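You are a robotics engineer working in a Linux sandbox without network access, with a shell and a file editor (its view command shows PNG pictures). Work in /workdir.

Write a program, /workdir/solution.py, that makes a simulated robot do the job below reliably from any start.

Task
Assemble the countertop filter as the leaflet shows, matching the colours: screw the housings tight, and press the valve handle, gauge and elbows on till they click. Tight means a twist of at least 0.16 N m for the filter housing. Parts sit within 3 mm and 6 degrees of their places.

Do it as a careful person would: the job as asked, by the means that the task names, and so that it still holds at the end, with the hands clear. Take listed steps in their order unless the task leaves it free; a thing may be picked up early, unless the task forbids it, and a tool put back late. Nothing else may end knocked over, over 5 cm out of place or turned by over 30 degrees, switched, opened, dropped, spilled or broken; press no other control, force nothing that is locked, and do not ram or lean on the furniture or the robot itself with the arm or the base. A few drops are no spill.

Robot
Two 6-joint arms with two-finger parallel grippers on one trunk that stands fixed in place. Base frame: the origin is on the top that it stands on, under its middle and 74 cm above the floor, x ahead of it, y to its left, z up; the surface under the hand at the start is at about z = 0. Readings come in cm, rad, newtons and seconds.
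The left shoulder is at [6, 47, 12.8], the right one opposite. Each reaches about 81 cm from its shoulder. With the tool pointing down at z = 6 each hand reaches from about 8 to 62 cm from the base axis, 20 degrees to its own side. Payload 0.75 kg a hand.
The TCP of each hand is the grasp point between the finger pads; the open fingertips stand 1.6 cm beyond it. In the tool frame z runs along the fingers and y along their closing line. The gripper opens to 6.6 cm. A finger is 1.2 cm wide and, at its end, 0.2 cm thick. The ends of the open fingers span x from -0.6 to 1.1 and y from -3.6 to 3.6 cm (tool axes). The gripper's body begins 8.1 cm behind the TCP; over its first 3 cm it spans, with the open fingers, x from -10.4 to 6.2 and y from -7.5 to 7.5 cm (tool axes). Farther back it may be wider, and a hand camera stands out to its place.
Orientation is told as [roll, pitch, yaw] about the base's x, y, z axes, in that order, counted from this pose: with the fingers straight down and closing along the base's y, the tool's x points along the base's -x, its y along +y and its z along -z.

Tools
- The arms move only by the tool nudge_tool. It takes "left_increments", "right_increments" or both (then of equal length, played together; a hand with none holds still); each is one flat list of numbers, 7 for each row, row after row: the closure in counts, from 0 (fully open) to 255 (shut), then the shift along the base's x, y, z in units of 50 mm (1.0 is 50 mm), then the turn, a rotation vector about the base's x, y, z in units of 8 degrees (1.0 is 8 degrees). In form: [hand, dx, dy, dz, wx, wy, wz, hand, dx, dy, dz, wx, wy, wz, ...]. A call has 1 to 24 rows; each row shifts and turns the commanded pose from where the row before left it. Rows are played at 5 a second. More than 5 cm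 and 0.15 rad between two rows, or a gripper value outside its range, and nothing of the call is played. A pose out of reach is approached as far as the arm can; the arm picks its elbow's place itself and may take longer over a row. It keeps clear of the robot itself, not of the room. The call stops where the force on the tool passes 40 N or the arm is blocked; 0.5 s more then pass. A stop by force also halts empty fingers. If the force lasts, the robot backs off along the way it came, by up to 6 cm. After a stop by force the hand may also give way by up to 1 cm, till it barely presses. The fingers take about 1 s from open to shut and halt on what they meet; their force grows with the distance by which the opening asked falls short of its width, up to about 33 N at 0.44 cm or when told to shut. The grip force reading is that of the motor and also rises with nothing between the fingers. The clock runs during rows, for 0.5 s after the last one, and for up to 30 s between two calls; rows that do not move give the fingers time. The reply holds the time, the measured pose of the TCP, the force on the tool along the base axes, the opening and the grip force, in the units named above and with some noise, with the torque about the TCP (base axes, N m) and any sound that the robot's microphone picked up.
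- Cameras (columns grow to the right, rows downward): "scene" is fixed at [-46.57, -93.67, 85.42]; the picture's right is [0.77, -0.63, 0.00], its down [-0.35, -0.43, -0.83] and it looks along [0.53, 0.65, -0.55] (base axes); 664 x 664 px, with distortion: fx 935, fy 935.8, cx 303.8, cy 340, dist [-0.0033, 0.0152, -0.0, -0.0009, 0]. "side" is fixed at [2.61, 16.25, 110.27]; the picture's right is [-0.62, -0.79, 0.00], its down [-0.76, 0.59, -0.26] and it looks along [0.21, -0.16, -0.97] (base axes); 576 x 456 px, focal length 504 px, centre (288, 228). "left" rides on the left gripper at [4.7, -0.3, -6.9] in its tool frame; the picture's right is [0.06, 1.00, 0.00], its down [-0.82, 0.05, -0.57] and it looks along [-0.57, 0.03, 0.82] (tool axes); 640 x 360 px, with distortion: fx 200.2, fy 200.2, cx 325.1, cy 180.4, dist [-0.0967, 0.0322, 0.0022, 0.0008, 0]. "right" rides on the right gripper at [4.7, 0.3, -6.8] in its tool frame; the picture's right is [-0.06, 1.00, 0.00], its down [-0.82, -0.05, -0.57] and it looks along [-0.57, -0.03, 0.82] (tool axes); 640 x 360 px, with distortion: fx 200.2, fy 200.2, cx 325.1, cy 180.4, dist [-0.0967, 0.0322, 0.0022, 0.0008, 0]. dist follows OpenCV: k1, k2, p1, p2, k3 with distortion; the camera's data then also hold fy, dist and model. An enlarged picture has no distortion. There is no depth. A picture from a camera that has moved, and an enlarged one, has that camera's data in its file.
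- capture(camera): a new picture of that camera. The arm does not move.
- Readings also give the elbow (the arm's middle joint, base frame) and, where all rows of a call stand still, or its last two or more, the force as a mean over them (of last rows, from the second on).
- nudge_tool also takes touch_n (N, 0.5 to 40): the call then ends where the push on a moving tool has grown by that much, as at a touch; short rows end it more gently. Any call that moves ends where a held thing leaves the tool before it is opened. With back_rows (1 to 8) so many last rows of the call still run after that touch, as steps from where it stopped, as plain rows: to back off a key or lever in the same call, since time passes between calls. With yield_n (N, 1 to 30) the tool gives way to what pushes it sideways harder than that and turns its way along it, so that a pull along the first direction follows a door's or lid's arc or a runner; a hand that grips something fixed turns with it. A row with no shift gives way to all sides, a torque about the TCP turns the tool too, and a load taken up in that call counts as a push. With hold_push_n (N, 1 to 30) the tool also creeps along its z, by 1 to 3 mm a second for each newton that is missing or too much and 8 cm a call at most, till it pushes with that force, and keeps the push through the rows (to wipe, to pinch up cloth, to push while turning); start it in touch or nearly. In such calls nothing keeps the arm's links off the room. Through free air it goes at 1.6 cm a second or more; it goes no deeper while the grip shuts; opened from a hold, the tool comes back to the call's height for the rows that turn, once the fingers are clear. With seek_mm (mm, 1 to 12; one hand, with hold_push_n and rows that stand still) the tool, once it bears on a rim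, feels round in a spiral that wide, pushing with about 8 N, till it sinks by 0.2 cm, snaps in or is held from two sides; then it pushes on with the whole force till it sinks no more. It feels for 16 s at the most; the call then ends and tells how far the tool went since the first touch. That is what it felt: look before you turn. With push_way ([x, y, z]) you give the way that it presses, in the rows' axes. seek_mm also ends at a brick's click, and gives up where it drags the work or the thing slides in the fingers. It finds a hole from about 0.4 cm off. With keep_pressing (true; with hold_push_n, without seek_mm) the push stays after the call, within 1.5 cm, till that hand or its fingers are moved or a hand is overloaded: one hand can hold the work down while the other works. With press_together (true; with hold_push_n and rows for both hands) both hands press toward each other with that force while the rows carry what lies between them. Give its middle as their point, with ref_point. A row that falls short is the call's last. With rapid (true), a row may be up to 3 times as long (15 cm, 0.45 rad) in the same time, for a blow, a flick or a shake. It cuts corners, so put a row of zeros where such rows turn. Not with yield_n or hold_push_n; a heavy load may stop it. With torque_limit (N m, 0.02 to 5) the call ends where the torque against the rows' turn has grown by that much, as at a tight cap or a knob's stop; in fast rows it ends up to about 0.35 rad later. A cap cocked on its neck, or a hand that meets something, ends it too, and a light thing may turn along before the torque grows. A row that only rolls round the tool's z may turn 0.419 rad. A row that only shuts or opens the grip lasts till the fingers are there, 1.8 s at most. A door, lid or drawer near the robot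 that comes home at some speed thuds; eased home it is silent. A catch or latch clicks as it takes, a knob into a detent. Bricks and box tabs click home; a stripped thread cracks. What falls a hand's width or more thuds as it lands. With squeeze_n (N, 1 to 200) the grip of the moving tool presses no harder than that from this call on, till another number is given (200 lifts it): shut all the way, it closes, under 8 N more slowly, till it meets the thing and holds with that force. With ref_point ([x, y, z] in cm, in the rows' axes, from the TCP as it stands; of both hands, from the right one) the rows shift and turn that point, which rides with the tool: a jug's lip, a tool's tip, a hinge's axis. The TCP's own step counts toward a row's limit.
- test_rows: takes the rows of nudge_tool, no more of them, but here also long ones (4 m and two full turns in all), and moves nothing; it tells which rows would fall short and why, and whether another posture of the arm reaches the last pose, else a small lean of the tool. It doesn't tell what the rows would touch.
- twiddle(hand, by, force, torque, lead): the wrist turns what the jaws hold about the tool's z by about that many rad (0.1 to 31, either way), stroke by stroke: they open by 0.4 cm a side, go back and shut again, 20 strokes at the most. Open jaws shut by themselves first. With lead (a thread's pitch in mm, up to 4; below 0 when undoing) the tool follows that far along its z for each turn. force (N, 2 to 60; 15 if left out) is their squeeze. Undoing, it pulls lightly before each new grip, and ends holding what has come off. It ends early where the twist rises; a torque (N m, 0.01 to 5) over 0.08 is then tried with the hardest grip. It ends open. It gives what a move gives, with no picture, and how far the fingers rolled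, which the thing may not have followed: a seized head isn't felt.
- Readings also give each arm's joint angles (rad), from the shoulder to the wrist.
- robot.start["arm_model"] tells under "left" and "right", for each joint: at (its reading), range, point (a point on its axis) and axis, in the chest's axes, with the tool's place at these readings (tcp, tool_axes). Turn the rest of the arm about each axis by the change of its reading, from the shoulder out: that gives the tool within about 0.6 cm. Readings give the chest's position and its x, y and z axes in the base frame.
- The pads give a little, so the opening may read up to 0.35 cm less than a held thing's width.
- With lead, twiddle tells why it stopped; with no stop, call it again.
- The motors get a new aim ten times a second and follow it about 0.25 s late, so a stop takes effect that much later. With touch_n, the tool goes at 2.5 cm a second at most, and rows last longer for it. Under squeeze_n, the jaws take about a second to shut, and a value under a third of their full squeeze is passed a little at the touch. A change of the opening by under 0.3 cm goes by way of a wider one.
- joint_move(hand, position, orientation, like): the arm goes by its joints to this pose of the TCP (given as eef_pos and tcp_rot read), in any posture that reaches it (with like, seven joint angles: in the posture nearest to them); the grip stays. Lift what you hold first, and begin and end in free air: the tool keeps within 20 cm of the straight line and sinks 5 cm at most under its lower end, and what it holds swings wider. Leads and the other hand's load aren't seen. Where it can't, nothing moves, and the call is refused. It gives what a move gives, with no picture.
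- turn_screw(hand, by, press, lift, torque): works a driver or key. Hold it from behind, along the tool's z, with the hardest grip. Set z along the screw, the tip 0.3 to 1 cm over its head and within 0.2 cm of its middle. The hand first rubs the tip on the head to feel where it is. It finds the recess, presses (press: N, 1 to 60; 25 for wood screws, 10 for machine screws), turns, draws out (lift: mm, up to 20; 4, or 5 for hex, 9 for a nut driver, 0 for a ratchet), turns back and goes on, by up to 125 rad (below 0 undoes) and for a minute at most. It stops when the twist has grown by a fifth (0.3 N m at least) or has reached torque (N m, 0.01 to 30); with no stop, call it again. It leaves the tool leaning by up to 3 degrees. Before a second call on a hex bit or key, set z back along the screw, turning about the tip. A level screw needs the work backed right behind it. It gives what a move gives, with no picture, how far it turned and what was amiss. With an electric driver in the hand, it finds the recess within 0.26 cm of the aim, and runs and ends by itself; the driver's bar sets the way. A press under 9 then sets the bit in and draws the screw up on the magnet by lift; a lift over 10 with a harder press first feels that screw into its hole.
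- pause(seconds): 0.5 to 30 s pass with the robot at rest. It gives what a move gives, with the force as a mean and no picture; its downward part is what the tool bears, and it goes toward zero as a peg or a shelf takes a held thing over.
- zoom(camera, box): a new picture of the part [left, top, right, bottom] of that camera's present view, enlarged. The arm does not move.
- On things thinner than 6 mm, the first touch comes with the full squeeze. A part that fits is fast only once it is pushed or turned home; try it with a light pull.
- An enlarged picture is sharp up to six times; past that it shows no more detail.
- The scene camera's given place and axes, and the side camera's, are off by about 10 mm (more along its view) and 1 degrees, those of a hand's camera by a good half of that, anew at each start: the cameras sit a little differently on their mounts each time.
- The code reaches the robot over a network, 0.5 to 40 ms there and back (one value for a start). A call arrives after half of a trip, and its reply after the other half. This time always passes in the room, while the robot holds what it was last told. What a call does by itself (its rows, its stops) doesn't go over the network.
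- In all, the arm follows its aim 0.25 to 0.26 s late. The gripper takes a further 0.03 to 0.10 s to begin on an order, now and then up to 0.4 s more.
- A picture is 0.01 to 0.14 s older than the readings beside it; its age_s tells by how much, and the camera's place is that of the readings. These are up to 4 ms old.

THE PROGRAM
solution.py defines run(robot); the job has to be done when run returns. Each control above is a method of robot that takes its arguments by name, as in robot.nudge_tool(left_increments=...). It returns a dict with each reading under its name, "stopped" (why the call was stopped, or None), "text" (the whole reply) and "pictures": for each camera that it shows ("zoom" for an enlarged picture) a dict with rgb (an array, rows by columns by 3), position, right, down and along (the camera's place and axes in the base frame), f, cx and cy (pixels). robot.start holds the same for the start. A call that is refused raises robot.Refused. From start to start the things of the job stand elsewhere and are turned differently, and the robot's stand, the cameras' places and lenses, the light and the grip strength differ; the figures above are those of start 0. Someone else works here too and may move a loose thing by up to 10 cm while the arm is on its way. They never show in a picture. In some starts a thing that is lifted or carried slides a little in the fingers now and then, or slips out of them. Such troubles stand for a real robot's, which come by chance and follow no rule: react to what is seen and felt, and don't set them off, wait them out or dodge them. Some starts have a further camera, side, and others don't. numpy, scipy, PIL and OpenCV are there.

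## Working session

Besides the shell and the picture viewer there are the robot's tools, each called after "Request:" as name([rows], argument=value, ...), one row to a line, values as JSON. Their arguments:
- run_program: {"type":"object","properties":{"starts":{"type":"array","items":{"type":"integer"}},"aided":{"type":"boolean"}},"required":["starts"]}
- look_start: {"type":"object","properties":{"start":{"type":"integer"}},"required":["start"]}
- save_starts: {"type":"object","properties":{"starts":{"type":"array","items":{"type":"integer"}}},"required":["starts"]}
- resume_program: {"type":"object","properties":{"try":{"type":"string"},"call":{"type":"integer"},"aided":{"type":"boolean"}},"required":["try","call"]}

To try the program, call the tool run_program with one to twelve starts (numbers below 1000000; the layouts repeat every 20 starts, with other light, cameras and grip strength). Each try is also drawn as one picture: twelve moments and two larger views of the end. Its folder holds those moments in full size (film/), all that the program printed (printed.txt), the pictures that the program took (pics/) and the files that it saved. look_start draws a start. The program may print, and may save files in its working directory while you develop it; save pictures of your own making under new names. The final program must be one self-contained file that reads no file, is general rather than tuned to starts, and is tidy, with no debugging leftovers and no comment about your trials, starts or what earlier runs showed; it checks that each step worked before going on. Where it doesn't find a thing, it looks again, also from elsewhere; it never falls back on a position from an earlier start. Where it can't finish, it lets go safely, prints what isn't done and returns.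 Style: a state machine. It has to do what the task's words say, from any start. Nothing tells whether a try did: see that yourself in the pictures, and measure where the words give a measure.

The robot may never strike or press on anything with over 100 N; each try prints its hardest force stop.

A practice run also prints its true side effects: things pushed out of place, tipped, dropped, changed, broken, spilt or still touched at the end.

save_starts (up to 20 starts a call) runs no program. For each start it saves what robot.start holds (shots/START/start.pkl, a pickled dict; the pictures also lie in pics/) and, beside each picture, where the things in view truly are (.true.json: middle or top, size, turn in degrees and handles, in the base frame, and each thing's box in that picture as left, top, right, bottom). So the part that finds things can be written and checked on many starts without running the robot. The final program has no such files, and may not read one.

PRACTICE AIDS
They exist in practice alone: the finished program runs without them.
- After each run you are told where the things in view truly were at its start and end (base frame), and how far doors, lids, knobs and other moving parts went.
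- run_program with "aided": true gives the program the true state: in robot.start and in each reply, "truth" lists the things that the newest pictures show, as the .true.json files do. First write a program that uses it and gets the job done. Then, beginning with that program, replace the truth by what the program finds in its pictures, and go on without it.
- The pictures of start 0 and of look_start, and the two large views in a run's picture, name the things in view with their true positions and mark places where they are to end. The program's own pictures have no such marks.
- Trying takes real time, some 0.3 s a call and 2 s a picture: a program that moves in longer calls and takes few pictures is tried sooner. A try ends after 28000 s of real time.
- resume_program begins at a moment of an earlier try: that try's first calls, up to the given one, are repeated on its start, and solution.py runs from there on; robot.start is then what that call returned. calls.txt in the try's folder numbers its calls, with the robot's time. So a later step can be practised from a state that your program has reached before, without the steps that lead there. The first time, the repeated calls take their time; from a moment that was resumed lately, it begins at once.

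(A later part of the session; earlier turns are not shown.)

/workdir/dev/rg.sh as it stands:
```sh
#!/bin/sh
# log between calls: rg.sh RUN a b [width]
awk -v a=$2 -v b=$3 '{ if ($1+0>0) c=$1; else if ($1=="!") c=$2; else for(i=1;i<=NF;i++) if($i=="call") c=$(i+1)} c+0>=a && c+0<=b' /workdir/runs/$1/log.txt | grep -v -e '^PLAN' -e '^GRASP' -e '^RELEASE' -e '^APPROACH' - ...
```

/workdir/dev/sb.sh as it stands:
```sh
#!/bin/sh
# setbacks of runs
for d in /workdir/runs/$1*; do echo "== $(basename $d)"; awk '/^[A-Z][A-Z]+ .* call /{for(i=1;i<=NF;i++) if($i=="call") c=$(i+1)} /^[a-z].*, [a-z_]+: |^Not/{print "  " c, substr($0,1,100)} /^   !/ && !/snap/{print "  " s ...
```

Request:
run_program(starts=[20,21,23,25,26,29,34,48,50,52,58,59], aided=true)

```text
start 20: the program ran to its end; ended at 1035 s after 633 calls; force stops 0; side effects: none; picture: runs/035_start20/film.png
truly, at the start (base frame, cm): filter foot middle [29.8, -2.7, 2.7], turned 177.0 degrees; sediment cartridge middle [28.6, 18.0, 4.5], turned 111.0 degrees; carbon cartridge middle [41.2, 18.5, 4.5], turned -157.0 degrees; ceramic cartridge middle [45.6, 25.9, 4.5], turned 139.0 degrees; filter housing middle [36.7, -17.0, 4.7], turned -104.0 degrees; filter housing middle [27.9, -47.1, 5.1], turned 162.0 degrees; filter housing middle [20.4, -22.2, 4.7], turned 6.0 degrees; valve handle middle [19.1, -14.0, 0.8], turned 7.0 degrees; pressure gauge middle [21.7, 21.1, 1.4], turned 147.0 degrees; red elbow middle [45.5, 39.7, 1.6], turned -81.0 degrees; blue elbow middle [16.4, 9.8, 1.6], turned 104.0 degrees; teal parts tray middle [36.3, 23.0, 0.7], turned -90.0 degrees; filter leaflet middle [61.3, -7.8, 13.3], turned -90.0 degrees; beige parts tray middle [32.8, -41.7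, 0.6], turned -93.0 degrees
truly, at the end (base frame, cm): filter foot middle [29.8, -2.9, 2.7], turned 176.0 degrees; sediment cartridge middle [38.3, -6.3, 7.1], turned 98.0 degrees; carbon cartridge middle [29.5, -5.7, 7.1], turned 177.0 degrees; ceramic cartridge middle [20.8, -5.2, 7.1], turned 86.0 degrees; filter housing middle [38.4, -6.2, 7.7], turned -61.0 degrees; filter housing middle [29.6, -5.7, 7.7], turned -54.0 degrees; filter housing middle [20.8, -5.1, 7.7], turned -49.0 degrees; valve handle middle [34.4, 1.0, 4.3], turned 176.0 degrees; pressure gauge middle [25.6, 1.6, 4.9], turned 176.0 degrees; red elbow middle [42.2, 1.1, 5.1], turned 176.0 degrees; blue elbow middle [17.9, 2.6, 5.1], turned 176.0 degrees; beige parts tray middle [32.8, -41.7, 0.6], turned -93.0 degrees; teal parts tray middle [36.3, 23.0, 0.7], turned -90.0 degrees; blue checked towel middle [42.7, -69.3, 1.6], its own corners [[29.2, -68.2, 0.1], [33.7, -75.6, 0.5], [56.6, -68.1, 0.3], [46.4, -55.6, 0.1]], 30% lying open; green napkin middle [14.7, -68.6, 1.8], its own corners [[11.7, -67.0, 0.1], [10.7, -79.1, 1.0], [24.3, -68.1, 5.1], [21.7, -60.9, 0.1]], 30% lying open
carbon cartridge, aim: stopped in row 9 (left hand): the held thing left the tool; the commanded pose is now t
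red elbow, approach: the part isn't where it was
The filter is assembled.

start 21: the program ran to its end; ended at 1266 s after 747 calls; force stops 0; side effects: none; picture: runs/035_start21/film.png
truly, at the start (base frame, cm): filter foot middle [32.2, -9.3, 2.7], turned -92.0 degrees; sediment cartridge middle [16.1, 32.8, 4.1], turned 67.0 degrees; carbon cartridge middle [27.1, 39.6, 4.1], turned -82.0 degrees; ceramic cartridge middle [36.5, 9.6, 4.5], turned 82.0 degrees; filter housing middle [17.2, -25.0, 4.7], turned 66.0 degrees; filter housing middle [30.1, -44.9, 5.1], turned -40.0 degrees; filter housing middle [39.2, -43.7, 5.1], turned -92.0 degrees; valve handle middle [16.9, -17.8, 0.8], turned 149.0 degrees; pressure gauge middle [35.7, 26.1, 1.8], turned -19.0 degrees; red elbow middle [13.5, 25.3, 1.6], turned -23.0 degrees; blue elbow middle [39.4, 37.0, 1.6], turned 144.0 degrees; teal parts tray middle [30.5, 19.0, 0.7], turned -90.0 degrees; filter leaflet middle [57.1, -14.4, 13.3], turned -90.0 degrees; beige parts tray middle [29.8, -44.3, 0.6], turned -84.0 degrees
truly, at the end (base frame, cm): filter foot middle [32.2, -9.3, 2.7], turned -92.0 degrees; sediment cartridge middle [35.4, -0.7, 7.1], turned 171.0 degrees; carbon cartridge middle [35.0, -9.5, 7.1], turned -135.0 degrees; ceramic cartridge middle [34.7, -18.2, 7.1], turned -38.0 degrees; filter housing middle [34.6, -18.2, 7.7], turned 22.0 degrees; filter housing middle [35.4, -0.7, 7.7], turned -153.0 degrees; filter housing middle [35.0, -9.4, 7.7], turned 163.0 degrees; valve handle middle [28.2, -4.8, 4.3], turned 87.0 degrees; pressure gauge middle [27.8, -13.6, 4.9], turned -93.0 degrees; red elbow middle [28.0, 3.1, 5.1], turned -92.0 degrees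; blue elbow middle [27.0, -21.3, 5.1], turned -92.0 degrees; beige parts tray middle [29.8, -44.3, 0.6], turned -85.0 degrees; teal parts tray middle [30.5, 19.0, 0.7], turned -90.0 degrees; blue checked towel middle [37.7, -74.3, 1.6], its own corners [[24.3, -73.2, 0.1], [28.7, -80.6, 0.5], [51.6, -73.1, 0.3], [41.5, -60.6, 0.1]], 30% lying open; filter leaflet middle [57.1, -14.4, 13.3], turned -90.0 degrees
red elbow, insert: the part doesn't go down
red elbow, approach: the part isn't where it was
The filter is assembled.

start 23: the program ran to its end; ended at 1246 s after 748 calls; force stops 0; side effects: none; picture: runs/035_start23/film.png
truly, at the start (base frame, cm): filter foot middle [37.4, -5.4, 2.7], turned -79.0 degrees; sediment cartridge middle [30.2, 28.2, 4.5], turned -157.0 degrees; carbon cartridge middle [17.2, 10.5, 4.1], turned 0.0 degrees; ceramic cartridge middle [19.0, 29.0, 4.1], turned 119.0 degrees; filter housing middle [19.0, -19.1, 4.7], turned -73.0 degrees; filter housing middle [31.8, -44.9, 5.1], turned 176.0 degrees; filter housing middle [34.5, -37.4, 5.1], turned -97.0 degrees; valve handle middle [14.1, -33.9, 0.8], turned 35.0 degrees; pressure gauge middle [23.3, 39.6, 1.4], turned 36.0 degrees; red elbow middle [23.9, 19.3, 2.0], turned 168.0 degrees; blue elbow middle [48.1, 20.7, 2.0], turned 86.0 degrees; teal parts tray middle [35.5, 24.0, 0.7], turned -90.0 degrees; beige parts tray middle [35.5, -37.0, 0.6], turned -90.0 degrees; filter leaflet middle [61.5, -17.6, 13.3], turned -89.0 degrees
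truly, at the end (base frame, cm): filter foot middle [37.4, -5.4, 2.7], turned -79.0 degrees; sediment cartridge middle [38.4, 3.7, 7.1], turned -138.0 degrees; carbon cartridge middle [40.1, -4.9, 7.1], turned -47.0 degrees; ceramic cartridge middle [41.8, -13.5, 7.1], turned 18.0 degrees; filter housing middle [40.1, -4.9, 7.7], turned -106.0 degrees; filter housing middle [41.8, -13.5, 7.7], turned -92.0 degrees; filter housing middle [38.4, 3.7, 7.7], turned 139.0 degrees; valve handle middle [32.4, -1.9, 4.3], turned -80.0 degrees; pressure gauge middle [34.1, -10.6, 4.9], turned -79.0 degrees; red elbow middle [30.4, 5.6, 5.1], turned -79.0 degrees; blue elbow middle [35.1, -18.3, 5.1], turned -79.0 degrees; beige parts tray middle [35.5, -37.0, 0.6], turned -90.0 degrees; teal parts tray middle [35.5, 24.0, 0.7], turned -90.0 degrees; blue checked towel middle [42.7, -69.3, 1.6], its own corners [[29.3, -68.2, 0.1], [33.7, -75.6, 0.5], [56.6, -68.1, 0.3], [46.5, -55.6, 0.1]], 30% lying open; filter leaflet middle [61.5, -17.6, 13.3], turned -89.0 degrees; green napkin middle [14.8, -68.6, 1.8], its own corners [[11.7, -67.0, 0.1], [10.7, -79.1, 1.0], [24.3, -68.1, 5.1], [21.8, -60.9, 0.1]], 30% lying open
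red elbow, approach: the part isn't where it was
red elbow, aim: the part has turned in the fingers
The filter is assembled.

start 25: the program ran to its end; ended at 1101 s after 660 calls; force stops 0; side effects: none; picture: runs/035_start25/film.png
truly, at the start (base frame, cm): filter foot middle [27.9, -2.3, 2.7], turned -167.0 degrees; sediment cartridge middle [19.0, 12.0, 4.1], turned -28.0 degrees; carbon cartridge middle [44.1, 32.1, 4.5], turned -23.0 degrees; ceramic cartridge middle [37.7, 30.4, 4.5], turned -77.0 degrees; filter housing middle [14.1, -35.2, 4.7], turned -21.0 degrees; filter housing middle [28.1, -22.3, 4.7], turned 90.0 degrees; filter housing middle [45.5, -18.8, 4.7], turned -29.0 degrees; valve handle middle [20.4, -49.8, 0.8], turned 166.0 degrees; pressure gauge middle [48.9, 43.2, 1.4], turned 99.0 degrees; red elbow middle [14.8, 26.4, 1.6], turned 91.0 degrees; blue elbow middle [19.0, 35.1, 1.6], turned -71.0 degrees; teal parts tray middle [35.5, 24.0, 0.7], turned -90.0 degrees; beige parts tray middle [35.5, -37.0, 0.6], turned -90.0 degrees; blue checked towel middle [42.7, -69.3, 1.6], its own corners [[29.2, -68.2, 0.1], [33.7, -75.6, 0.5], [56.6, -68.1, 0.3], [46.4, -55.6, 0.1]], 30% lying open; green napkin middle [14.7, -68.6, 1.8], its own corners [[11.7, -67.0, 0.1], [10.7, -79.1, 1.0], [24.3, -68.1, 5.1], [21.7, -60.9, 0.1]], 30% lying open; filter leaflet middle [62.1, -6.8, 13.3], turned -89.0 degrees
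truly, at the end (base frame, cm): filter foot middle [27.9, -2.5, 2.7], turned -168.0 degrees; sediment cartridge middle [37.1, -3.4, 7.1], turned 52.0 degrees; carbon cartridge middle [28.5, -5.3, 7.1], turned -81.0 degrees; ceramic cartridge middle [19.9, -7.2, 7.1], turned -161.0 degrees; filter housing middle [19.9, -7.1, 7.7], turned -55.0 degrees; filter housing middle [37.1, -3.3, 7.7], turned -40.0 degrees; filter housing middle [28.5, -5.2, 7.7], turned 82.0 degrees; valve handle middle [31.3, 2.5, 4.3], turned -167.0 degrees; pressure gauge middle [22.7, 0.6, 4.9], turned -168.0 degrees; red elbow middle [38.8, 4.7, 5.1], turned -168.0 degrees; blue elbow middle [14.9, -0.5, 5.1], turned -167.0 degrees; beige parts tray middle [35.5, -37.0, 0.6], turned -90.0 degrees; teal parts tray middle [35.5, 24.0, 0.7], turned -90.0 degrees; blue checked towel middle [42.7, -69.3, 1.6], its own corners [[29.2, -68.2, 0.1], [33.7, -75.6, 0.5], [56.6, -68.1, 0.3], [46.4, -55.6, 0.1]], 30% lying open; green napkin middle [14.7, -68.6, 1.8], its own corners [[11.7, -67.0, 0.1], [10.7, -79.1, 1.0], [24.3, -68.1, 5.1], [21.7, -60.9, 0.1]], 30% lying open
red elbow, approach: the part isn't where it was
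red elbow, approach: the part isn't where it was
The filter is assembled.

start 26: the program ran to its end; ended at 1192 s after 676 calls; force stops 0; side effects: none; picture: runs/035_start26/film.png
truly, at the start (base frame, cm): filter foot middle [31.2, -10.3, 2.7], turned -92.0 degrees; sediment cartridge middle [48.7, 38.8, 4.1], turned 94.0 degrees; carbon cartridge middle [16.3, 16.1, 4.1], turned -61.0 degrees; ceramic cartridge middle [23.5, 33.0, 4.1], turned 109.0 degrees; filter housing middle [43.6, -8.8, 4.7], turned 14.0 degrees; filter housing middle [45.3, -46.6, 5.1], turned -24.0 degrees; filter housing middle [37.2, -34.0, 5.1], turned -133.0 degrees; valve handle middle [28.4, -56.7, 0.8], turned 161.0 degrees; pressure gauge middle [35.8, 15.9, 1.8], turned -131.0 degrees; red elbow middle [20.0, 0.6, 1.6], turned 7.0 degrees; blue elbow middle [47.9, 13.8, 2.0], turned 161.0 degrees; teal parts tray middle [35.5, 19.0, 0.7], turned -90.0 degrees; beige parts tray middle [35.5, -42.0, 0.6], turned -90.0 degrees; filter leaflet middle [62.2, -10.2, 13.3], turned -90.0 degrees
truly, at the end (base frame, cm): filter foot middle [31.2, -10.3, 2.7], turned -92.0 degrees; sediment cartridge middle [34.3, -1.7, 7.1], turned 17.0 degrees; carbon cartridge middle [34.1, -10.4, 7.1], turned 42.0 degrees; ceramic cartridge middle [33.7, -19.2, 7.1], turned 175.0 degrees; filter housing middle [33.7, -19.2, 7.7], turned 149.0 degrees; filter housing middle [34.3, -1.6, 7.7], turned -129.0 degrees; filter housing middle [34.0, -10.4, 7.7], turned -24.0 degrees; valve handle middle [27.2, -5.8, 4.3], turned -92.0 degrees; pressure gauge middle [26.8, -14.6, 4.9], turned -92.0 degrees; red elbow middle [26.9, 2.0, 5.1], turned -91.0 degrees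; blue elbow middle [26.0, -22.4, 5.1], turned -92.0 degrees; beige parts tray middle [35.5, -42.0, 0.6], turned -90.0 degrees; teal parts tray middle [35.5, 19.0, 0.7], turned -90.0 degrees; blue checked towel middle [42.7, -74.3, 1.6], its own corners [[29.2, -73.2, 0.1], [33.7, -80.6, 0.5], [56.6, -73.1, 0.3], [46.4, -60.6, 0.1]], 30% lying open; green napkin middle [14.7, -73.6, 1.8], its own corners [[11.7, -72.0, 0.1], [10.7, -84.1, 1.0], [24.3, -73.1, 5.1], [21.7, -65.9, 0.1]], 30% lying open
red elbow, approach: the part isn't where it was
The filter is assembled.

start 29: the program ran to its end; ended at 1196 s after 737 calls; force stops 0; side effects: none; picture: runs/035_start29/film.png
truly, at the start (base frame, cm): filter foot middle [32.3, -8.2, 2.7], turned -145.0 degrees; sediment cartridge middle [33.0, 30.0, 4.5], turned 32.0 degrees; carbon cartridge middle [54.6, 30.8, 4.1], turned 79.0 degrees; ceramic cartridge middle [16.0, 21.3, 4.1], turned 172.0 degrees; filter housing middle [6.3, -19.8, 4.7], turned 43.0 degrees; filter housing middle [26.8, -41.1, 5.1], turned -40.0 degrees; filter housing middle [27.5, -31.8, 5.1], turned 69.0 degrees; valve handle middle [46.6, -36.6, 1.2], turned 159.0 degrees; pressure gauge middle [32.6, 44.2, 1.4], turned 173.0 degrees; red elbow middle [46.7, 39.2, 1.6], turned 152.0 degrees; blue elbow middle [23.6, 39.5, 0.8], turned -122.0 degrees; filter leaflet middle [62.0, 2.0, 13.3], turned -87.0 degrees; teal parts tray middle [35.5, 24.0, 0.7], turned -90.0 degrees; beige parts tray middle [35.5, -37.0, 0.6], turned -90.0 degrees
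truly, at the end (base frame, cm): filter foot middle [32.3, -8.3, 2.7], turned -145.0 degrees; sediment cartridge middle [41.1, -5.4, 7.1], turned -69.0 degrees; carbon cartridge middle [34.0, -10.6, 7.1], turned 49.0 degrees; ceramic cartridge middle [26.7, -15.7, 7.1], turned -127.0 degrees; filter housing middle [33.9, -10.6, 7.7], turned 95.0 degrees; filter housing middle [26.7, -15.7, 7.7], turned -2.0 degrees; filter housing middle [41.1, -5.5, 7.7], turned -120.0 degrees; valve handle middle [33.4, -2.3, 4.3], turned -144.0 degrees; pressure gauge middle [26.3, -7.4, 4.9], turned -145.0 degrees; red elbow middle [39.5, 2.6, 5.1], turned -144.0 degrees; blue elbow middle [19.6, -11.5, 5.1], turned -145.0 degrees; beige parts tray middle [35.4, -35.0, 0.6], turned -98.0 degrees; teal parts tray middle [35.0, 23.1, 0.7], turned -90.0 degrees; blue checked towel middle [42.7, -69.3, 1.6], its own corners [[29.3, -68.2, 0.1], [33.7, -75.6, 0.5], [56.6, -68.1, 0.3], [46.5, -55.6, 0.1]], 30% lying open; green napkin middle [14.8, -68.6, 1.8], its own corners [[11.7, -67.0, 0.1], [10.7, -79.1, 1.0], [24.3, -68.1, 5.1], [21.8, -60.9, 0.1]], 30% lying open
red elbow, insert: the foot isn't where it was
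blue elbow, grasp: the fingers don't get round the part
The filter is assembled.

start 34: the program ran to its end; ended at 1042 s after 647 calls; force stops 0; side effects: none; picture: runs/035_start34/film.png
truly, at the start (base frame, cm): filter foot middle [39.3, -8.3, 2.7], turned 94.0 degrees; sediment cartridge middle [11.2, 26.3, 4.1], turned 109.0 degrees; carbon cartridge middle [53.4, 31.6, 4.1], turned 178.0 degrees; ceramic cartridge middle [20.1, 39.6, 4.1], turned -54.0 degrees; filter housing middle [25.5, -18.2, 4.7], turned -138.0 degrees; filter housing middle [18.9, -40.0, 4.7], turned 55.0 degrees; filter housing middle [38.7, -41.6, 5.1], turned 60.0 degrees; valve handle middle [45.0, -39.3, 1.2], turned -98.0 degrees; pressure gauge middle [17.4, -2.4, 1.4], turned 47.0 degrees; red elbow middle [39.6, 39.3, 1.6], turned -22.0 degrees; blue elbow middle [46.1, 19.1, 2.0], turned -2.0 degrees; beige parts tray middle [35.6, -37.0, 0.6], turned -90.0 degrees; teal parts tray middle [35.5, 24.0, 0.7], turned -90.0 degrees; blue checked towel middle [42.7, -69.3, 1.6], its own corners [[29.2, -68.2, 0.1], [33.7, -75.6, 0.5], [56.6, -68.1, 0.3], [46.4, -55.6, 0.1]], 30% lying open; filter leaflet middle [61.4, -0.2, 13.3], turned -93.0 degrees; green napkin middle [14.7, -68.6, 1.8], its own corners [[11.7, -67.0, 0.1], [10.7, -79.1, 1.0], [24.3, -68.1, 5.1], [21.7, -60.9, 0.1]], 30% lying open
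truly, at the end (base frame, cm): filter foot middle [39.2, -8.4, 2.7], turned 94.0 degrees; sediment cartridge middle [37.0, -17.4, 7.1], turned -39.0 degrees; carbon cartridge middle [36.4, -8.6, 7.1], turned 139.0 degrees; ceramic cartridge middle [35.9, 0.2, 7.1], turned 86.0 degrees; filter housing middle [36.4, -8.5, 7.7], turned -121.0 degrees; filter housing middle [37.0, -17.3, 7.7], turned 101.0 degrees; filter housing middle [35.8, 0.2, 7.7], turned -32.0 degrees; valve handle middle [43.7, -12.5, 4.3], turned 94.0 degrees; pressure gauge middle [43.1, -3.7, 4.9], turned 94.0 degrees; red elbow middle [44.7, -20.2, 5.1], turned 95.0 degrees; blue elbow middle [43.1, 4.1, 5.1], turned 94.0 degrees; beige parts tray middle [35.6, -37.0, 0.6], turned -90.0 degrees; teal parts tray middle [35.5, 24.0, 0.7], turned -90.0 degrees; blue checked towel middle [42.7, -69.3, 1.6], its own corners [[29.2, -68.2, 0.1], [33.7, -75.6, 0.5], [56.6, -68.1, 0.3], [46.4, -55.6, 0.1]], 30% lying open; green napkin middle [14.7, -68.6, 1.8], its own corners [[11.7, -67.0, 0.1], [10.7, -79.1, 1.0], [24.3, -68.1, 5.1], [21.7, -60.9, 0.1]], 30% lying open
red elbow, approach: the part isn't where it was
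The filter is assembled.

start 48: the program ran to its end; ended at 1173 s after 724 calls; force stops 0; side effects: none; picture: runs/035_start48/film.png
truly, at the start (base frame, cm): filter foot middle [39.8, -6.2, 2.7], turned 80.0 degrees; sediment cartridge middle [18.2, 9.8, 4.1], turned 111.0 degrees; carbon cartridge middle [43.6, 44.4, 4.1], turned -157.0 degrees; ceramic cartridge middle [34.0, 24.5, 4.5], turned -123.0 degrees; filter housing middle [33.6, -32.9, 5.1], turned -50.0 degrees; filter housing middle [33.8, -48.5, 5.1], turned -141.0 degrees; filter housing middle [22.1, -16.0, 4.7], turned -135.0 degrees; valve handle middle [22.5, -42.8, 1.2], turned 115.0 degrees; pressure gauge middle [19.8, 27.7, 1.4], turned -140.0 degrees; red elbow middle [45.0, 32.2, 2.0], turned 22.0 degrees; blue elbow middle [30.3, 19.6, 2.0], turned 88.0 degrees; teal parts tray middle [36.8, 23.7, 0.7], turned -90.0 degrees; filter leaflet middle [62.0, -6.9, 13.3], turned -90.0 degrees; beige parts tray middle [34.5, -40.2, 0.6], turned -80.0 degrees
truly, at the end (base frame, cm): filter foot middle [39.8, -6.2, 2.7], turned 80.0 degrees; sediment cartridge middle [35.5, -14.3, 7.1], turned -175.0 degrees; carbon cartridge middle [37.0, -5.7, 7.1], turned -174.0 degrees; ceramic cartridge middle [38.5, 2.9, 7.1], turned 117.0 degrees; filter housing middle [38.6, 2.9, 7.7], turned 117.0 degrees; filter housing middle [35.5, -14.4, 7.7], turned -54.0 degrees; filter housing middle [37.0, -5.7, 7.7], turned -157.0 degrees; valve handle middle [43.1, -11.3, 4.3], turned -101.0 degrees; pressure gauge middle [44.7, -2.6, 4.9], turned 80.0 degrees; red elbow middle [42.3, -19.1, 5.1], turned 80.0 degrees; blue elbow middle [46.6, 4.9, 5.1], turned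 79.0 degrees; beige parts tray middle [34.4, -40.1, 0.6], turned -80.0 degrees; teal parts tray middle [36.8, 23.7, 0.7], turned -90.0 degrees; blue checked towel middle [42.7, -69.3, 1.6], its own corners [[29.3, -68.2, 0.1], [33.7, -75.6, 0.5], [56.6, -68.1, 0.3], [46.5, -55.6, 0.1]], 30% lying open; green napkin middle [14.8, -68.6, 1.8], its own corners [[11.7, -67.0, 0.1], [10.7, -79.1, 1.0], [24.3, -68.1, 5.1], [21.8, -60.9, 0.1]], 30% lying open
red elbow, approach: the part isn't where it was
red elbow, approach: the part isn't where it was
The filter is assembled.

start 50: the program ran to its end; ended at 1501 s after 813 calls; force stops 0; side effects: none; picture: runs/035_start50/film.png
truly, at the start (base frame, cm): filter foot middle [36.4, -6.4, 2.7], turned -95.0 degrees; sediment cartridge middle [40.4, 24.6, 4.5], turned 92.0 degrees; carbon cartridge middle [39.2, 39.5, 4.1], turned -74.0 degrees; ceramic cartridge middle [23.8, 33.0, 4.5], turned 86.0 degrees; filter housing middle [35.5, -29.2, 5.1], turned 63.0 degrees; filter housing middle [21.1, -16.6, 4.7], turned -52.0 degrees; filter housing middle [36.3, -42.9, 5.1], turned 177.0 degrees; valve handle middle [18.0, -36.8, 0.8], turned 106.0 degrees; pressure gauge middle [35.0, 30.7, 1.8], turned 176.0 degrees; red elbow middle [44.5, 18.6, 2.0], turned 51.0 degrees; blue elbow middle [47.5, 7.7, 1.6], turned 153.0 degrees; teal parts tray middle [33.7, 23.6, 0.7], turned -91.0 degrees; beige parts tray middle [35.6, -36.0, 0.6], turned -94.0 degrees; filter leaflet middle [62.6, -8.6, 13.3], turned -89.0 degrees
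truly, at the end (base frame, cm): filter foot middle [36.4, -6.4, 2.7], turned -95.0 degrees; sediment cartridge middle [39.9, 2.1, 7.1], turned 13.0 degrees; carbon cartridge middle [39.2, -6.7, 7.1], turned -124.0 degrees; ceramic cartridge middle [38.4, -15.4, 7.1], turned 71.0 degrees; filter housing middle [39.2, -6.6, 7.7], turned 68.0 degrees; filter housing middle [39.9, 2.2, 7.7], turned 128.0 degrees; filter housing middle [38.4, -15.4, 7.7], turned -88.0 degrees; valve handle middle [32.6, -1.6, 4.3], turned -95.0 degrees; pressure gauge middle [31.8, -10.4, 4.9], turned -95.0 degrees; red elbow middle [32.7, 6.2, 5.1], turned -95.0 degrees; blue elbow middle [30.7, -18.1, 5.1], turned -95.0 degrees; beige parts tray middle [35.6, -36.0, 0.6], turned -94.0 degrees; teal parts tray middle [33.7, 23.6, 0.7], turned -91.0 degrees; blue checked towel middle [42.7, -69.3, 1.6], its own corners [[29.3, -68.2, 0.1], [33.7, -75.6, 0.5], [56.6, -68.1, 0.3], [46.5, -55.6, 0.1]], 30% lying open; green napkin middle [14.8, -68.6, 1.8], its own corners [[11.7, -67.0, 0.1], [10.7, -79.1, 1.0], [24.3, -68.1, 5.1], [21.8, -60.9, 0.1]], 30% lying open
red elbow, grasp: the part isn't where it was
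blue elbow, grasp: the fingers don't get round the part
The filter is assembled.

start 52: the program ran to its end; ended at 1277 s after 815 calls; force stops 0; side effects: none; picture: runs/035_start52/film.png
truly, at the start (base frame, cm): filter foot middle [38.0, -8.2, 2.7], turned -87.0 degrees; sediment cartridge middle [36.2, 13.6, 4.5], turned -162.0 degrees; carbon cartridge middle [29.5, 39.7, 4.1], turned 116.0 degrees; ceramic cartridge middle [33.2, 29.8, 4.5], turned -95.0 degrees; filter housing middle [11.5, -7.7, 4.7], turned 99.0 degrees; filter housing middle [12.3, -20.9, 4.7], turned 148.0 degrees; filter housing middle [32.8, -42.5, 5.1], turned -133.0 degrees; valve handle middle [22.3, -40.9, 1.2], turned -40.0 degrees; pressure gauge middle [9.6, 19.8, 1.4], turned 41.0 degrees; red elbow middle [23.9, 27.9, 2.0], turned -41.0 degrees; blue elbow middle [6.7, 6.1, 1.6], turned 22.0 degrees; teal parts tray middle [30.5, 22.8, 0.7], turned -92.0 degrees; filter leaflet middle [58.0, -5.3, 13.3], turned -91.0 degrees; beige parts tray middle [29.4, -39.0, 0.6], turned -93.0 degrees
truly, at the end (base frame, cm): filter foot middle [38.0, -8.2, 2.7], turned -87.0 degrees; sediment cartridge middle [40.3, 0.8, 7.1], turned 134.0 degrees; carbon cartridge middle [40.8, -8.0, 7.1], turned -14.0 degrees; ceramic cartridge middle [41.3, -16.8, 7.1], turned 18.0 degrees; filter housing middle [40.3, 0.8, 7.7], turned 144.0 degrees; filter housing middle [41.3, -16.8, 7.7], turned -176.0 degrees; filter housing middle [40.8, -8.0, 7.7], turned -94.0 degrees; valve handle middle [33.6, -4.0, 4.3], turned -87.0 degrees; pressure gauge middle [34.0, -12.8, 4.9], turned -86.0 degrees; red elbow middle [32.6, 3.8, 5.1], turned -88.0 degrees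; blue elbow middle [33.9, -20.6, 5.1], turned -86.0 degrees; beige parts tray middle [29.4, -39.0, 0.6], turned -93.0 degrees; teal parts tray middle [30.5, 22.8, 0.7], turned -92.0 degrees; blue checked towel middle [37.7, -69.3, 1.6], its own corners [[24.3, -68.2, 0.1], [28.7, -75.6, 0.5], [51.6, -68.1, 0.3], [41.5, -55.6, 0.1]], 30% lying open; green napkin middle [9.8, -68.6, 1.8], its own corners [[6.7, -67.0, 0.1], [5.7, -79.1, 1.0], [19.3, -68.1, 5.1], [16.8, -60.9, 0.1]], 30% lying open
valve handle, insert: the part doesn't go down
valve handle, insert: the part doesn't go down
The filter is assembled.

start 58: the program ran to its end; ended at 1085 s after 667 calls; force stops 0; side effects: none; picture: runs/035_start58/film.png
truly, at the start (base frame, cm): filter foot middle [34.5, -6.5, 2.7], turned -90.0 degrees; sediment cartridge middle [33.0, 24.8, 4.5], turned -172.0 degrees; carbon cartridge middle [53.9, 31.9, 4.1], turned 56.0 degrees; ceramic cartridge middle [26.4, 39.5, 4.1], turned 78.0 degrees; filter housing middle [20.3, -7.4, 4.7], turned 105.0 degrees; filter housing middle [24.8, -36.8, 5.1], turned -43.0 degrees; filter housing middle [39.1, -34.5, 5.1], turned -26.0 degrees; valve handle middle [42.0, -47.6, 1.2], turned 150.0 degrees; pressure gauge middle [46.9, -9.3, 1.4], turned 159.0 degrees; red elbow middle [42.6, 23.6, 2.0], turned -91.0 degrees; blue elbow middle [40.7, 17.0, 2.0], turned 60.0 degrees; teal parts tray middle [35.5, 24.0, 0.7], turned -90.0 degrees; beige parts tray middle [34.4, -38.6, 0.6], turned -94.0 degrees; filter leaflet middle [62.8, -0.8, 13.3], turned -91.0 degrees
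truly, at the end (base frame, cm): filter foot middle [34.5, -6.5, 2.7], turned -90.0 degrees; sediment cartridge middle [37.3, 2.3, 7.1], turned 35.0 degrees; carbon cartridge middle [37.2, -6.5, 7.1], turned 7.0 degrees; ceramic cartridge middle [37.3, -15.3, 7.1], turned -69.0 degrees; filter housing middle [37.3, 2.3, 7.7], turned 99.0 degrees; filter housing middle [37.3, -6.5, 7.7], turned -32.0 degrees; filter housing middle [37.3, -15.3, 7.7], turned 64.0 degrees; valve handle middle [30.3, -2.1, 4.3], turned 89.0 degrees; pressure gauge middle [30.3, -10.9, 4.9], turned -90.0 degrees; red elbow middle [29.7, 5.7, 5.1], turned -90.0 degrees; blue elbow middle [29.8, -18.7, 5.1], turned -90.0 degrees; beige parts tray middle [34.5, -38.6, 0.6], turned -94.0 degrees; teal parts tray middle [35.5, 24.0, 0.7], turned -90.0 degrees; blue checked towel middle [42.7, -69.3, 1.6], its own corners [[29.2, -68.2, 0.1], [33.7, -75.6, 0.5], [56.6, -68.1, 0.3], [46.4, -55.6, 0.1]], 30% lying open; green napkin middle [14.7, -68.6, 1.8], its own corners [[11.7, -67.0, 0.1], [10.7, -79.1, 1.0], [24.3, -68.1, 5.1], [21.7, -60.9, 0.1]], 30% lying open
red elbow, check: the part isn't home
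The filter is assembled.

start 59: the program ran to its end; ended at 1127 s after 660 calls; force stops 0; side effects: none; picture: runs/035_start59/film.png
truly, at the start (base frame, cm): filter foot middle [21.4, -6.1, 2.7], turned 91.0 degrees; sediment cartridge middle [53.8, 35.5, 4.1], turned -27.0 degrees; carbon cartridge middle [11.6, 33.8, 4.1], turned 168.0 degrees; ceramic cartridge middle [29.9, 28.2, 4.5], turned 139.0 degrees; filter housing middle [28.9, -51.8, 4.7], turned 175.0 degrees; filter housing middle [26.3, -38.9, 5.1], turned 59.0 degrees; filter housing middle [44.7, -29.9, 5.1], turned 156.0 degrees; valve handle middle [21.5, -49.7, 0.8], turned -52.0 degrees; pressure gauge middle [43.6, 22.5, 1.8], turned 8.0 degrees; red elbow middle [29.1, 14.1, 2.0], turned 105.0 degrees; blue elbow middle [19.2, 27.5, 1.6], turned -123.0 degrees; teal parts tray middle [35.5, 24.0, 0.7], turned -90.0 degrees; beige parts tray middle [35.3, -34.9, 0.6], turned -91.0 degrees; filter leaflet middle [61.8, -7.2, 13.3], turned -90.0 degrees
truly, at the end (base frame, cm): filter foot middle [21.3, -6.1, 2.7], turned 91.0 degrees; sediment cartridge middle [18.7, -15.0, 7.1], turned -89.0 degrees; carbon cartridge middle [18.6, -6.1, 7.1], turned -68.0 degrees; ceramic cartridge middle [18.4, 2.7, 7.1], turned 179.0 degrees; filter housing middle [18.7, -14.9, 7.7], turned -130.0 degrees; filter housing middle [18.4, 2.7, 7.7], turned -59.0 degrees; filter housing middle [18.5, -6.1, 7.7], turned -129.0 degrees; valve handle middle [25.6, -10.4, 4.3], turned -90.0 degrees; pressure gauge middle [25.5, -1.6, 4.9], turned 91.0 degrees; red elbow middle [26.2, -18.2, 5.1], turned 91.0 degrees; blue elbow middle [25.9, 6.1, 5.1], turned 89.0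 degrees; beige parts tray middle [35.3, -34.9, 0.6], turned -91.0 degrees; teal parts tray middle [36.2, 24.7, 0.7], turned -91.0 degrees; blue checked towel middle [42.7, -69.3, 1.6], its own corners [[29.3, -68.2, 0.1], [33.7, -75.6, 0.5], [56.6, -68.1, 0.3], [46.5, -55.6, 0.1]], 30% lying open; green napkin middle [14.8, -68.6, 1.8], its own corners [[11.7, -67.0, 0.1], [10.7, -79.1, 1.0], [24.3, -68.1, 5.1], [21.8, -60.9, 0.1]], 30% lying open
red elbow, approach: the part isn't where it was
red elbow, grasp: the fingers didn't close on the part
The filter is assembled.
```

```bash
cd /workdir/dev; sed -i 's/!\/snap\//!\/snap|pop\//' sb.sh; ./sb.sh 035; cat > snd.sh <<'E'
#!/bin/sh
# sounds by state
for d in /workdir/runs/$1*; do printf "%s " $(basename $d); awk '/^[A-Z][A-Z_]+ .* call /{s=substr($1,1,3); p=substr($2,1,1)} /^   !/ && /snap/{printf "%s+%s ", p, tolower(s)} /^   !/ && /pop/{printf "%s-%s ", p, s} END{print ""}' $d/log.txt; done
E
chmod +x snd.sh; ./snd.sh 035
```

```text
== 035_start20
  ! 58 stopped in row 9 (left hand): held thing left tool; commanded pose is now
  57 carbon cartridge, aim: stopped in row 9 (left hand): held thing left tool; commanded pos
  418 red elbow, approach: part isn't where it was
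== 035_start21
  488 red elbow, approach: part isn't where it was
  503 red elbow, approach: part isn't where it was
  542 red elbow, insert: part doesn't go down
  607 red elbow, approach: part isn't where it was
== 035_start23
  398 valve handle, insert: part doesn't go down
  537 red elbow, approach: part isn't where it was
  578 red elbow, approach: part isn't where it was
  585 red elbow, approach: part isn't where it was
  592 red elbow, approach: part isn't where it was
  630 red elbow, aim: part has turned in fingers
== 035_start25
  496 red elbow, approach: part isn't where it was
  535 red elbow, approach: part isn't where it was
== 035_start26
  496 red elbow, approach: part isn't where it was
== 035_start29
  323 valve handle, grasp: fingers didn't close on part
  508 red elbow, insert: foot isn't where it was
  543 red elbow, insert: foot isn't where it was
  618 blue elbow, grasp: fingers don't get round part
== 035_start34
  611 red elbow, approach: part isn't where it was
== 035_start48
  329 valve handle, grasp: fingers don't get round part
  356 valve handle, approach: part isn't where it was
  653 red elbow, approach: part isn't where it was
  686 red elbow, approach: part isn't where it was
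== 035_start50
  525 red elbow, approach: part isn't where it was
  533 red elbow, approach: part isn't where it was
  542 red elbow, approach: part isn't where it was
  546 red elbow, survey: foot doesn't show
  599 red elbow, grasp: part isn't where it was
  633 red elbow, approach: part isn't where it was
  648 red elbow, grasp: part isn't where it was
  743 blue elbow, grasp: fingers don't get round part
== 035_start52
  101 ceramic cartridge, lift: part isn't between fingers
  ! 137 stopped in row 10 (right hand): held thing left tool; commanded pose is 
  136 ceramic cartridge, aim: stopped in row 10 (right hand): held thing left tool; commanded 
  304 H-carbon, approach: part isn't where it was
  493 valve handle, insert: part doesn't go down
  521 valve handle, insert: part doesn't go down
== 035_start58
  480 red elbow, check: part isn't home
== 035_start59
  ! 41 stopped in row 12 (left hand): held thing left tool; commanded pose is no
  40 ceramic cartridge, aim: stopped in row 12 (left hand): held thing left tool; commanded p
  516 red elbow, approach: part isn't where it was
  528 red elbow, grasp: fingers didn't close on part
035_start20 v+ins v-LIF v+ins g+pre g-LIF g+ins r+ins r-LIF r+ins r-LIF r+ins b+ins b-LIF b+pre b-LIF b+ins 
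035_start21 v+ins v-LIF v+ins g+ins g-LIF g+pre r+pre r-LIF r+ins r-LIF r+pre b+pre b-LIF b+ins b-LIF b+ins 
035_start23 v+ins v-LIF v+ins g+ins g-LIF g+pre r+ins r-LIF r+ins r-LIF r+ins b+ins b-LIF b+pre b-LIF b+pre 
035_start25 v+ins v-LIF v+ins g+pre g-LIF g+pre r+ins r-LIF r+pre r-GRA r+pre b+pre b-LIF b+ins b-LIF b+ins 
035_start26 v+ins v-LIF v+ins g+ins g-LIF g+pre r+ins r-GRA r+ins r-LIF r+pre b+pre b-LIF b+ins b-LIF b+ins 
035_start29 v+ins v-LIF v+ins g+ins g-LIF g+ins r+ins r-LIF r+ins r-LIF r+pre b+pre b-LIF b+pre b-GRA b+pre 
035_start34 v+ins v-LIF v+pre g+ins g-LIF g+ins b+pre b-LIF b+ins b-LIF b+ins r+ins r-LIF r+ins r-GRA r+ins 
035_start48 v+ins v-LIF v+ins g+pre g-LIF g+ins b+pre b-LIF b+pre b-LIF b+ins r+pre r-LIF r+ins r-LIF r+pre 
035_start50 v+ins v-LIF v+ins g+ins g-LIF g+pre r+pre r-LIF r+pre r-LIF r+ins b+ins b-LIF b+pre b-LIF b+pre 
035_start52 v+pre v-LIF v+ins g+pre g-LIF g+ins r+ins r-LIF r+pre r-LIF r+pre b+ins b-LIF b+pre b-LIF b+pre 
035_start58 v+ins v-LIF v+ins g+ins g-LIF g+ins r+pre r-REL r+pre r-LIF r+pre r-LIF r+pre b+pre b-LIF b+ins b-GRA b+ins 
035_start59 v+pre v-LIF v+ins g+ins g-LIF g+pre b+pre b-LIF b+pre b-LIF b+pre r+pre r-LIF r+pre r-LIF r+ins 
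```

```bash
cd /workdir/dev; ./rg.sh 035_start23 390 404 130; echo; ./rg.sh 035_start52 483 528 130 | grep -v '^ 50[0-9]'; echo; ./rg.sh 035_start21 536 549 130
```

```text
 390 held w 4.28 dev [0.2 -0.09 -0.1][-1.1 2.1 -1.5] sh 0.96
 392 sight [-0.1 -0.01 4.41] tilt[0.3 0.] yaw 0.2 sh 0.94 foot 0.92/300 Fz -2 TRUE [-0.17 0.1 4.2] yaw -1.0
 394 sight [-0.09 -0.07 2.76] tilt[0.4 -0.] yaw -0.0 sh 0.95 foot 0.90/300 Fz 0 TRUE [-0.09 -0.02 2.6] yaw -1.0
 396 sight [0. 0.04 1.87] tilt[0.2 -0.3] yaw -0.3 sh 0.94 foot 0.85/282 Fz 1 TRUE [-0.05 0.18 1.7] yaw -1.0
ENTER valve handle call 396
 398 sight [-0.06 0.08 1.61] tilt[0.6 -0.7] yaw 0.1 sh 0.94 foot 0.84/276 Fz 11 TRUE [-0.05 0.18 1.4] yaw -1.0
INSERT valve handle call 398
 400 sight [-0.11 0.17 1.63] tilt[1.1 -1.3] yaw 0.3 sh 0.95 foot 0.85/275 Fz 14 TRUE [-0.13 0.29 1.5] yaw -1.0
 402 sight [-0.17 0.19 1.63] tilt[0.9 -0.6] yaw 0.4 sh 0.95 foot 0.83/270 Fz 12 TRUE [-0.23 0.31 1.5] yaw -1.0
 404 sight [-0.24 0.24 1.58] tilt[1.5 -0.9] yaw 0.3 sh 0.92 foot 0.83/269 Fz 19 TRUE [-0.23 0.31 1.5] yaw -1.0
valve handle, insert: the part doesn't go down
REROUTE valve handle call 404
 plan right w 4.4 lean 12 eff 2.5=0.0+2.5 from [32.7 -1.7 7.6] to SEAT[32.6 -1.9 3.5]

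 ! 484 None pop 
 485 held w 4.28 dev [0.1 -0.07 -0.42][-0.4 2.4 -0.8] sh 0.89
 487 sight [-0.02 -0.2 4.38] tilt[-0.1 -0.1] yaw 0.5 sh 0.89 foot 0.89/283 Fz 2 TRUE [-0.13 -0.07 4.2] yaw 0.0
 489 sight [-0.07 -0.03 2.83] tilt[0.1 -0.8] yaw 0.2 sh 0.88 foot 0.85/260 Fz 2 TRUE [-0.12 0.03 2.7] yaw 0.0
 491 sight [0.03 0.02 1.9] tilt[-0.2 -1.] yaw 0.1 sh 0.88 foot 0.87/259 Fz 1 TRUE [-0.12 0.13 1.7] yaw 0.0
ENTER valve handle call 491
 493 sight [-0.04 0.07 1.59] tilt[0. -0.9] yaw 0.3 sh 0.87 foot 0.82/245 Fz 12 TRUE [-0.12 0.13 1.4] yaw 0.0
INSERT valve handle call 493
 495 sight [-0.14 0.15 1.61] tilt[0.5 -1.4] yaw 0.1 sh 0.88 foot 0.83/242 Fz 17 TRUE [-0.21 0.24 1.4] yaw 0.0
 497 sight [-0.25 0.19 1.61] tilt[2.1 -0.3] yaw 0.7 sh 0.86 foot 0.85/242 Fz 18 TRUE [-0.31 0.34 1.4] yaw 0.0
 499 sight [-0.28 0.18 1.67] tilt[1.1 0.5] yaw 1.3 sh 0.87 foot 0.85/245 Fz 17 TRUE [-0.4 0.45 1.4] yaw -1.0
valve handle, insert: the part doesn't go down
REROUTE valve handle call 499
 plan right w 4.4 lean 15 eff 2.9=0.0+2.9 from [34.2 -3.6 7.5] to SEAT[34.1 -4. 3.5]
ENTER valve handle call 507
 511 sight [-0.1 0.03 2.09] tilt[-0.1 -0.8] yaw -0.1 sh 0.89 foot 0.84/247 Fz -2 TRUE [-0.21 0.24 1.8] yaw -2.0
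 513 sight [0.1 -0.08 1.78] tilt[-0.5 -0.6] yaw 0.2 sh 0.85 foot 0.85/254 Fz 1 TRUE [-0.02 0.13 1.4] yaw -2.0
 515 sight [-0.01 -0.03 1.72] tilt[0.4 0.] yaw 0.5 sh 0.93 foot 0.87/256 Fz -1 TRUE [-0.22 0.14 1.4] yaw -2.0
 517 sight [-0.15 0.01 1.66] tilt[0.9 -0.3] yaw 0.6 sh 0.93 foot 0.84/244 Fz 10 TRUE [-0.31 0.24 1.4] yaw -2.0
 519 sight [-0.04 0. 1.84] tilt[0.8 -0.2] yaw 0.2 sh 0.93 foot 0.87/253 Fz -2 TRUE [-0.21 0.24 1.6] yaw -2.0
 521 sight [-0.01 -0.03 1.66] tilt[0.9 -0.3] yaw 0.2 sh 0.91 foot 0.84/251 Fz 10 TRUE [-0.11 0.23 1.4] yaw -2.0
INSERT valve handle call 521
 523 sight [-0.16 0.14 1.65] tilt[1.6 -1.] yaw 0.3 sh 0.94 foot 0.85/244 Fz 17 TRUE [-0.31 0.34 1.4] yaw -2.0
 525 sight [-0.26 0.24 1.63] tilt[0.9 -0.7] yaw -0.1 sh 0.91 foot 0.83/242 Fz 14 TRUE [-0.4 0.45 1.4] yaw -2.0
 527 sight [-0.3 0.24 1.67] tilt[2. 0.3] yaw 1.2 sh 0.82 foot 0.83/237 Fz 17 TRUE [-0.5 0.55 1.3] yaw -2.0
valve handle, insert: the part doesn't go down
REROUTE valve handle call 527
 plan right w 4.4 lean 18 eff 10.1=0.0+2.7 from [34.4 -3.5 7.5] to [24. -16. 0.]

 536 sight [-0.22 -0.15 4.7] tilt[0.4 -0.6] yaw 0.2 sh 0.52 foot 0.66/143 Fz 1 TRUE [-0.22 -0.76 5.3] yaw 173.0
 538 sight [0.05 0.04 3.27] tilt[0.2 -1.2] yaw 0.3 sh 0.48 foot 0.78/149 Fz 2 TRUE [-0.02 -0.55 3.8] yaw 173.0
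 540 sight [0.06 0. 2.22] tilt[0.3 -1.2] yaw -0.2 sh 0.56 foot 0.79/149 Fz 2 TRUE [-0.02 -0.55 2.8] yaw 173.0
ENTER red elbow call 540
 542 sight [0.03 0.01 1.18] tilt[0.5 -1.2] yaw 0.0 sh 0.61 foot 0.84/149 Fz 2 TRUE [-0.02 -0.55 1.7] yaw 173.0
INSERT red elbow call 542
 544 sight [0.09 0.04 1.14] tilt[0. -1.6] yaw -0.0 sh 0.58 foot 0.81/145 Fz 15 TRUE [0.08 -0.55 1.7] yaw 173.0
 546 sight [0.16 0.05 1.14] tilt[-0.4 -0.6] yaw -0.2 sh 0.58 foot 0.80/142 Fz 13 TRUE [0.07 -0.45 1.7] yaw 173.0
 548 sight [0.21 0.07 1.14] tilt[-0.7 -0.9] yaw 0.0 sh 0.53 foot 0.82/142 Fz 16 TRUE [0.07 -0.45 1.7] yaw 173.0
red elbow, insert: the part doesn't go down
REROUTE red elbow call 548
 plan left w 1.7 lean -6 eff 5.4=0.0+0.3 from [29.2 2.6 7.6] to [17.4 4.3 0.]
```

```bash
cd /workdir/dev; ./rg.sh 035_start20 418 430 130;  ./rg.sh 035_start29 320 334 130; ./rg.sh 035_start29 504 514 130; ./rg.sh 035_start29 614 640 130; cat t37.py
```

```text
 418 seated [-0.01 -0.02 -0.05] tilt[0.1 -0.6] yaw 0.3 sh 0.90 foot 0.80/246 pad [-0. -0.02 6.38] TRUE [0. -0. 0.5] yaw 0.0
 plan left w 1.7 lean 17 eff 2.8=0.8+2.1 from [46. 39.5 0.2] to SEAT[42. 0.4 3.5]
 421 part [46.02 39.48 0.16] tilt[-0.1 0.] yaw -84.1 sh 0.00 miss [1.66 -0.01 5.13] Fz 2
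red elbow, approach: the part isn't where it was
SEARCH red elbow call 423
 identify [37.36 43.91 1.61] -> [37.41 44. 1.47] tilt 1 sh 0.96 6s
 plan left w 1.7 lean 17 eff 3.0=0.9+2.1 from [38.1 44. -0.1] to SEAT[42. 0.4 3.5]
 430 part [38.79 43.82 -0.54] tilt[0. 0.8] yaw -88.6 sh 0.89 miss [1.18 -0.01 5.85] Fz -0
 321 seated [0.03 0.01 -0.13] tilt[-0.1 -0.2] yaw -0.1 sh 0.73 foot 0.76/240 pad [0.33 0.17 12.63] TRUE [0.03 0.05 0.] yaw 143.0
 plan right w 4.4 lean 5 eff 4.0=1.6+2.3 from [46.9 -36.6 0.2] to SEAT[33.5 -2.1 3.5]
 323 part [46.88 -36.32 0.35] tilt[0.2 0.8] yaw -20.7 sh 0.96 miss [0.04 0.13 4.58] Fz 2
 325 part [46.88 -36.32 0.36] tilt[0.4 1.5] yaw -20.8 sh 0.97 miss [0.12 0.08 1.93] Fz 2
 327 part [46.88 -36.31 0.35] tilt[0.6 1.9] yaw -20.8 sh 0.97 miss [0.2 -0.04 -0.03] Fz 1
 329 part [46.88 -36.35 0.37] tilt[0.2 1.8] yaw -21.1 sh 0.94 miss [0.09 0.03 -0.06] Fz -0
valve handle, grasp: the fingers didn't close on the part
SEARCH valve handle call 332
 identify [46.67 -36.73 1.05] -> [46.64 -36.68 1.07] tilt 2 sh 0.97 3s
 504 sight [-0.01 -0.07 2.29] tilt[-0. 0.1] yaw -0.1 sh 0.75 foot 0.79/118 Fz -0 TRUE [-0.02 -0.15 2.4] yaw 1.0
 506 sight [-0.01 0.06 2.26] tilt[-0.1 -0.2] yaw 0.2 sh 0.79 foot 0.80/122 Fz 1 TRUE [0.04 -0.07 2.3] yaw 1.0
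ENTER red elbow call 506
 508 sight [-0.03 0.1 1.34] tilt[0.1 0.3] yaw -0.0 sh 0.77 foot 0.70/103 Fz 2 TRUE [-0.04 -0.01 1.4] yaw 1.0
INSERT red elbow call 508
 ! 509 None snap 
 510 sight [0.01 0.08 0.41] tilt[0.3 0.6] yaw -0.1 sh 0.78 foot 0.52/52 Fz 9 TRUE [0.04 -0.07 0.5] yaw 1.0
red elbow, insert: the foot isn't where it was
REVISIT red elbow call 512
 514 seated [0.02 0.01 -0.08] tilt[0.1 0.1] yaw 0.6 sh 0.86 foot 0.58/127 pad [-0.2 0.1 9.21] TRUE [0.04 -0.07 0.5] yaw 1.0
 plan left w 1.7 lean 10 eff 2.5=0.3+2.2 from [40.2 2.2 3.5] to SEAT[40.2 2.2 3.5]
 plan left w 2.75 lean 52 eff 13.0=5.1+7.9 from [33. 18.9 1.3] to [38.6 17.7 0.]
 618 part [32.92 18.96 1.3] tilt[-5.5 -57.] yaw -95.4 sh 0.91 miss [-2.8 0.04 3.76] Fz 1
 620 part [32.95 18.93 1.25] tilt[-5.5 -57.] yaw -95.4 sh 0.96 miss [-1.16 -0.1 1.74] Fz 2
 622 part [32.95 18.94 1.24] tilt[-5.8 -57.] yaw -95.8 sh 0.96 miss [-0.35 -0.08 0.7] Fz 14
 624 part [32.95 18.93 1.27] tilt[-5.4 -57.] yaw -95.4 sh 0.92 miss [-0.37 -0.09 0.63] Fz 16
blue elbow, grasp: the fingers don't get round the part
SEARCH blue elbow call 626
 identify [32.15 17.4 1.11] -> [32.15 17.51 1.64] tilt 90 sh 0.91 13s
 plan left w 2.75 lean 52 eff 20.7=12.8+7.9 from [33. 19. 1.6] to [38.6 17.7 0.]
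 631 part [32.93 18.97 1.24] tilt[-5.7 -57.] yaw -95.5 sh 0.93 miss [-2.93 -0.15 4.27] Fz 1
 633 part [32.95 18.94 1.26] tilt[-5.5 -57.] yaw -95.4 sh 0.95 miss [-1.15 -0.04 1.56] Fz 1
 635 part [32.97 18.93 1.25] tilt[-5.9 -57.] yaw -95.8 sh 0.97 miss [-0.45 -0.09 0.7] Fz 6
 637 part [32.96 18.92 1.26] tilt[-5.7 -57.] yaw -95.6 sh 0.97 miss [-0.47 -0.09 0.65] Fz 8
 639 part [32.95 18.91 1.24] tilt[-5.8 -57.] yaw -95.7 sh 0.96 miss [-0.44 -0.09 0.66] Fz 6
import re,sys,glob,numpy as np,collections
np.set_printoptions(precision=2,suppress=True)
D=collections.defaultdict(list)
for pat in sys.argv[1:]:
  for f in sorted(glob.glob(f'/workdir/runs/{pat}/log.txt')):
    job=None
    for l in open(f):
        m=re.match(r'(AIM|INSERT) (.*) call',l)
        if m: job=m.group(2); job='housing' if job.startswith('hous') else job
        m=re.match(r'\s+(\d+) sight \[(.*?)\].* sh (\S+) .*TRUE \[(.*?)\]',l)
        if m and job:
            e=np.array(m.group(2).split(),float)-np.array(m.group(4).split(),float); D[job].append((np.hypot(*e[:2]),e[2],float(m.group(3)),f.split('/')[3],m.group(1)))
for k,v in D.items():
    e=np.array([x[0] for x in v]); z=np.array([x[1] for x in v]); s=np.array([x[2] for x in v])
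    print(k,len(v),'xy',np.percentile(e,[50,90,99]),'z',np.percentile(z,[1,50,99]),'sh',np.percentile(s,[1,10,50]),'|',*[f'{r}:{n}' for r,n in collections.Counter(x[3] for x in v if x[0]>0.25).items()])
```

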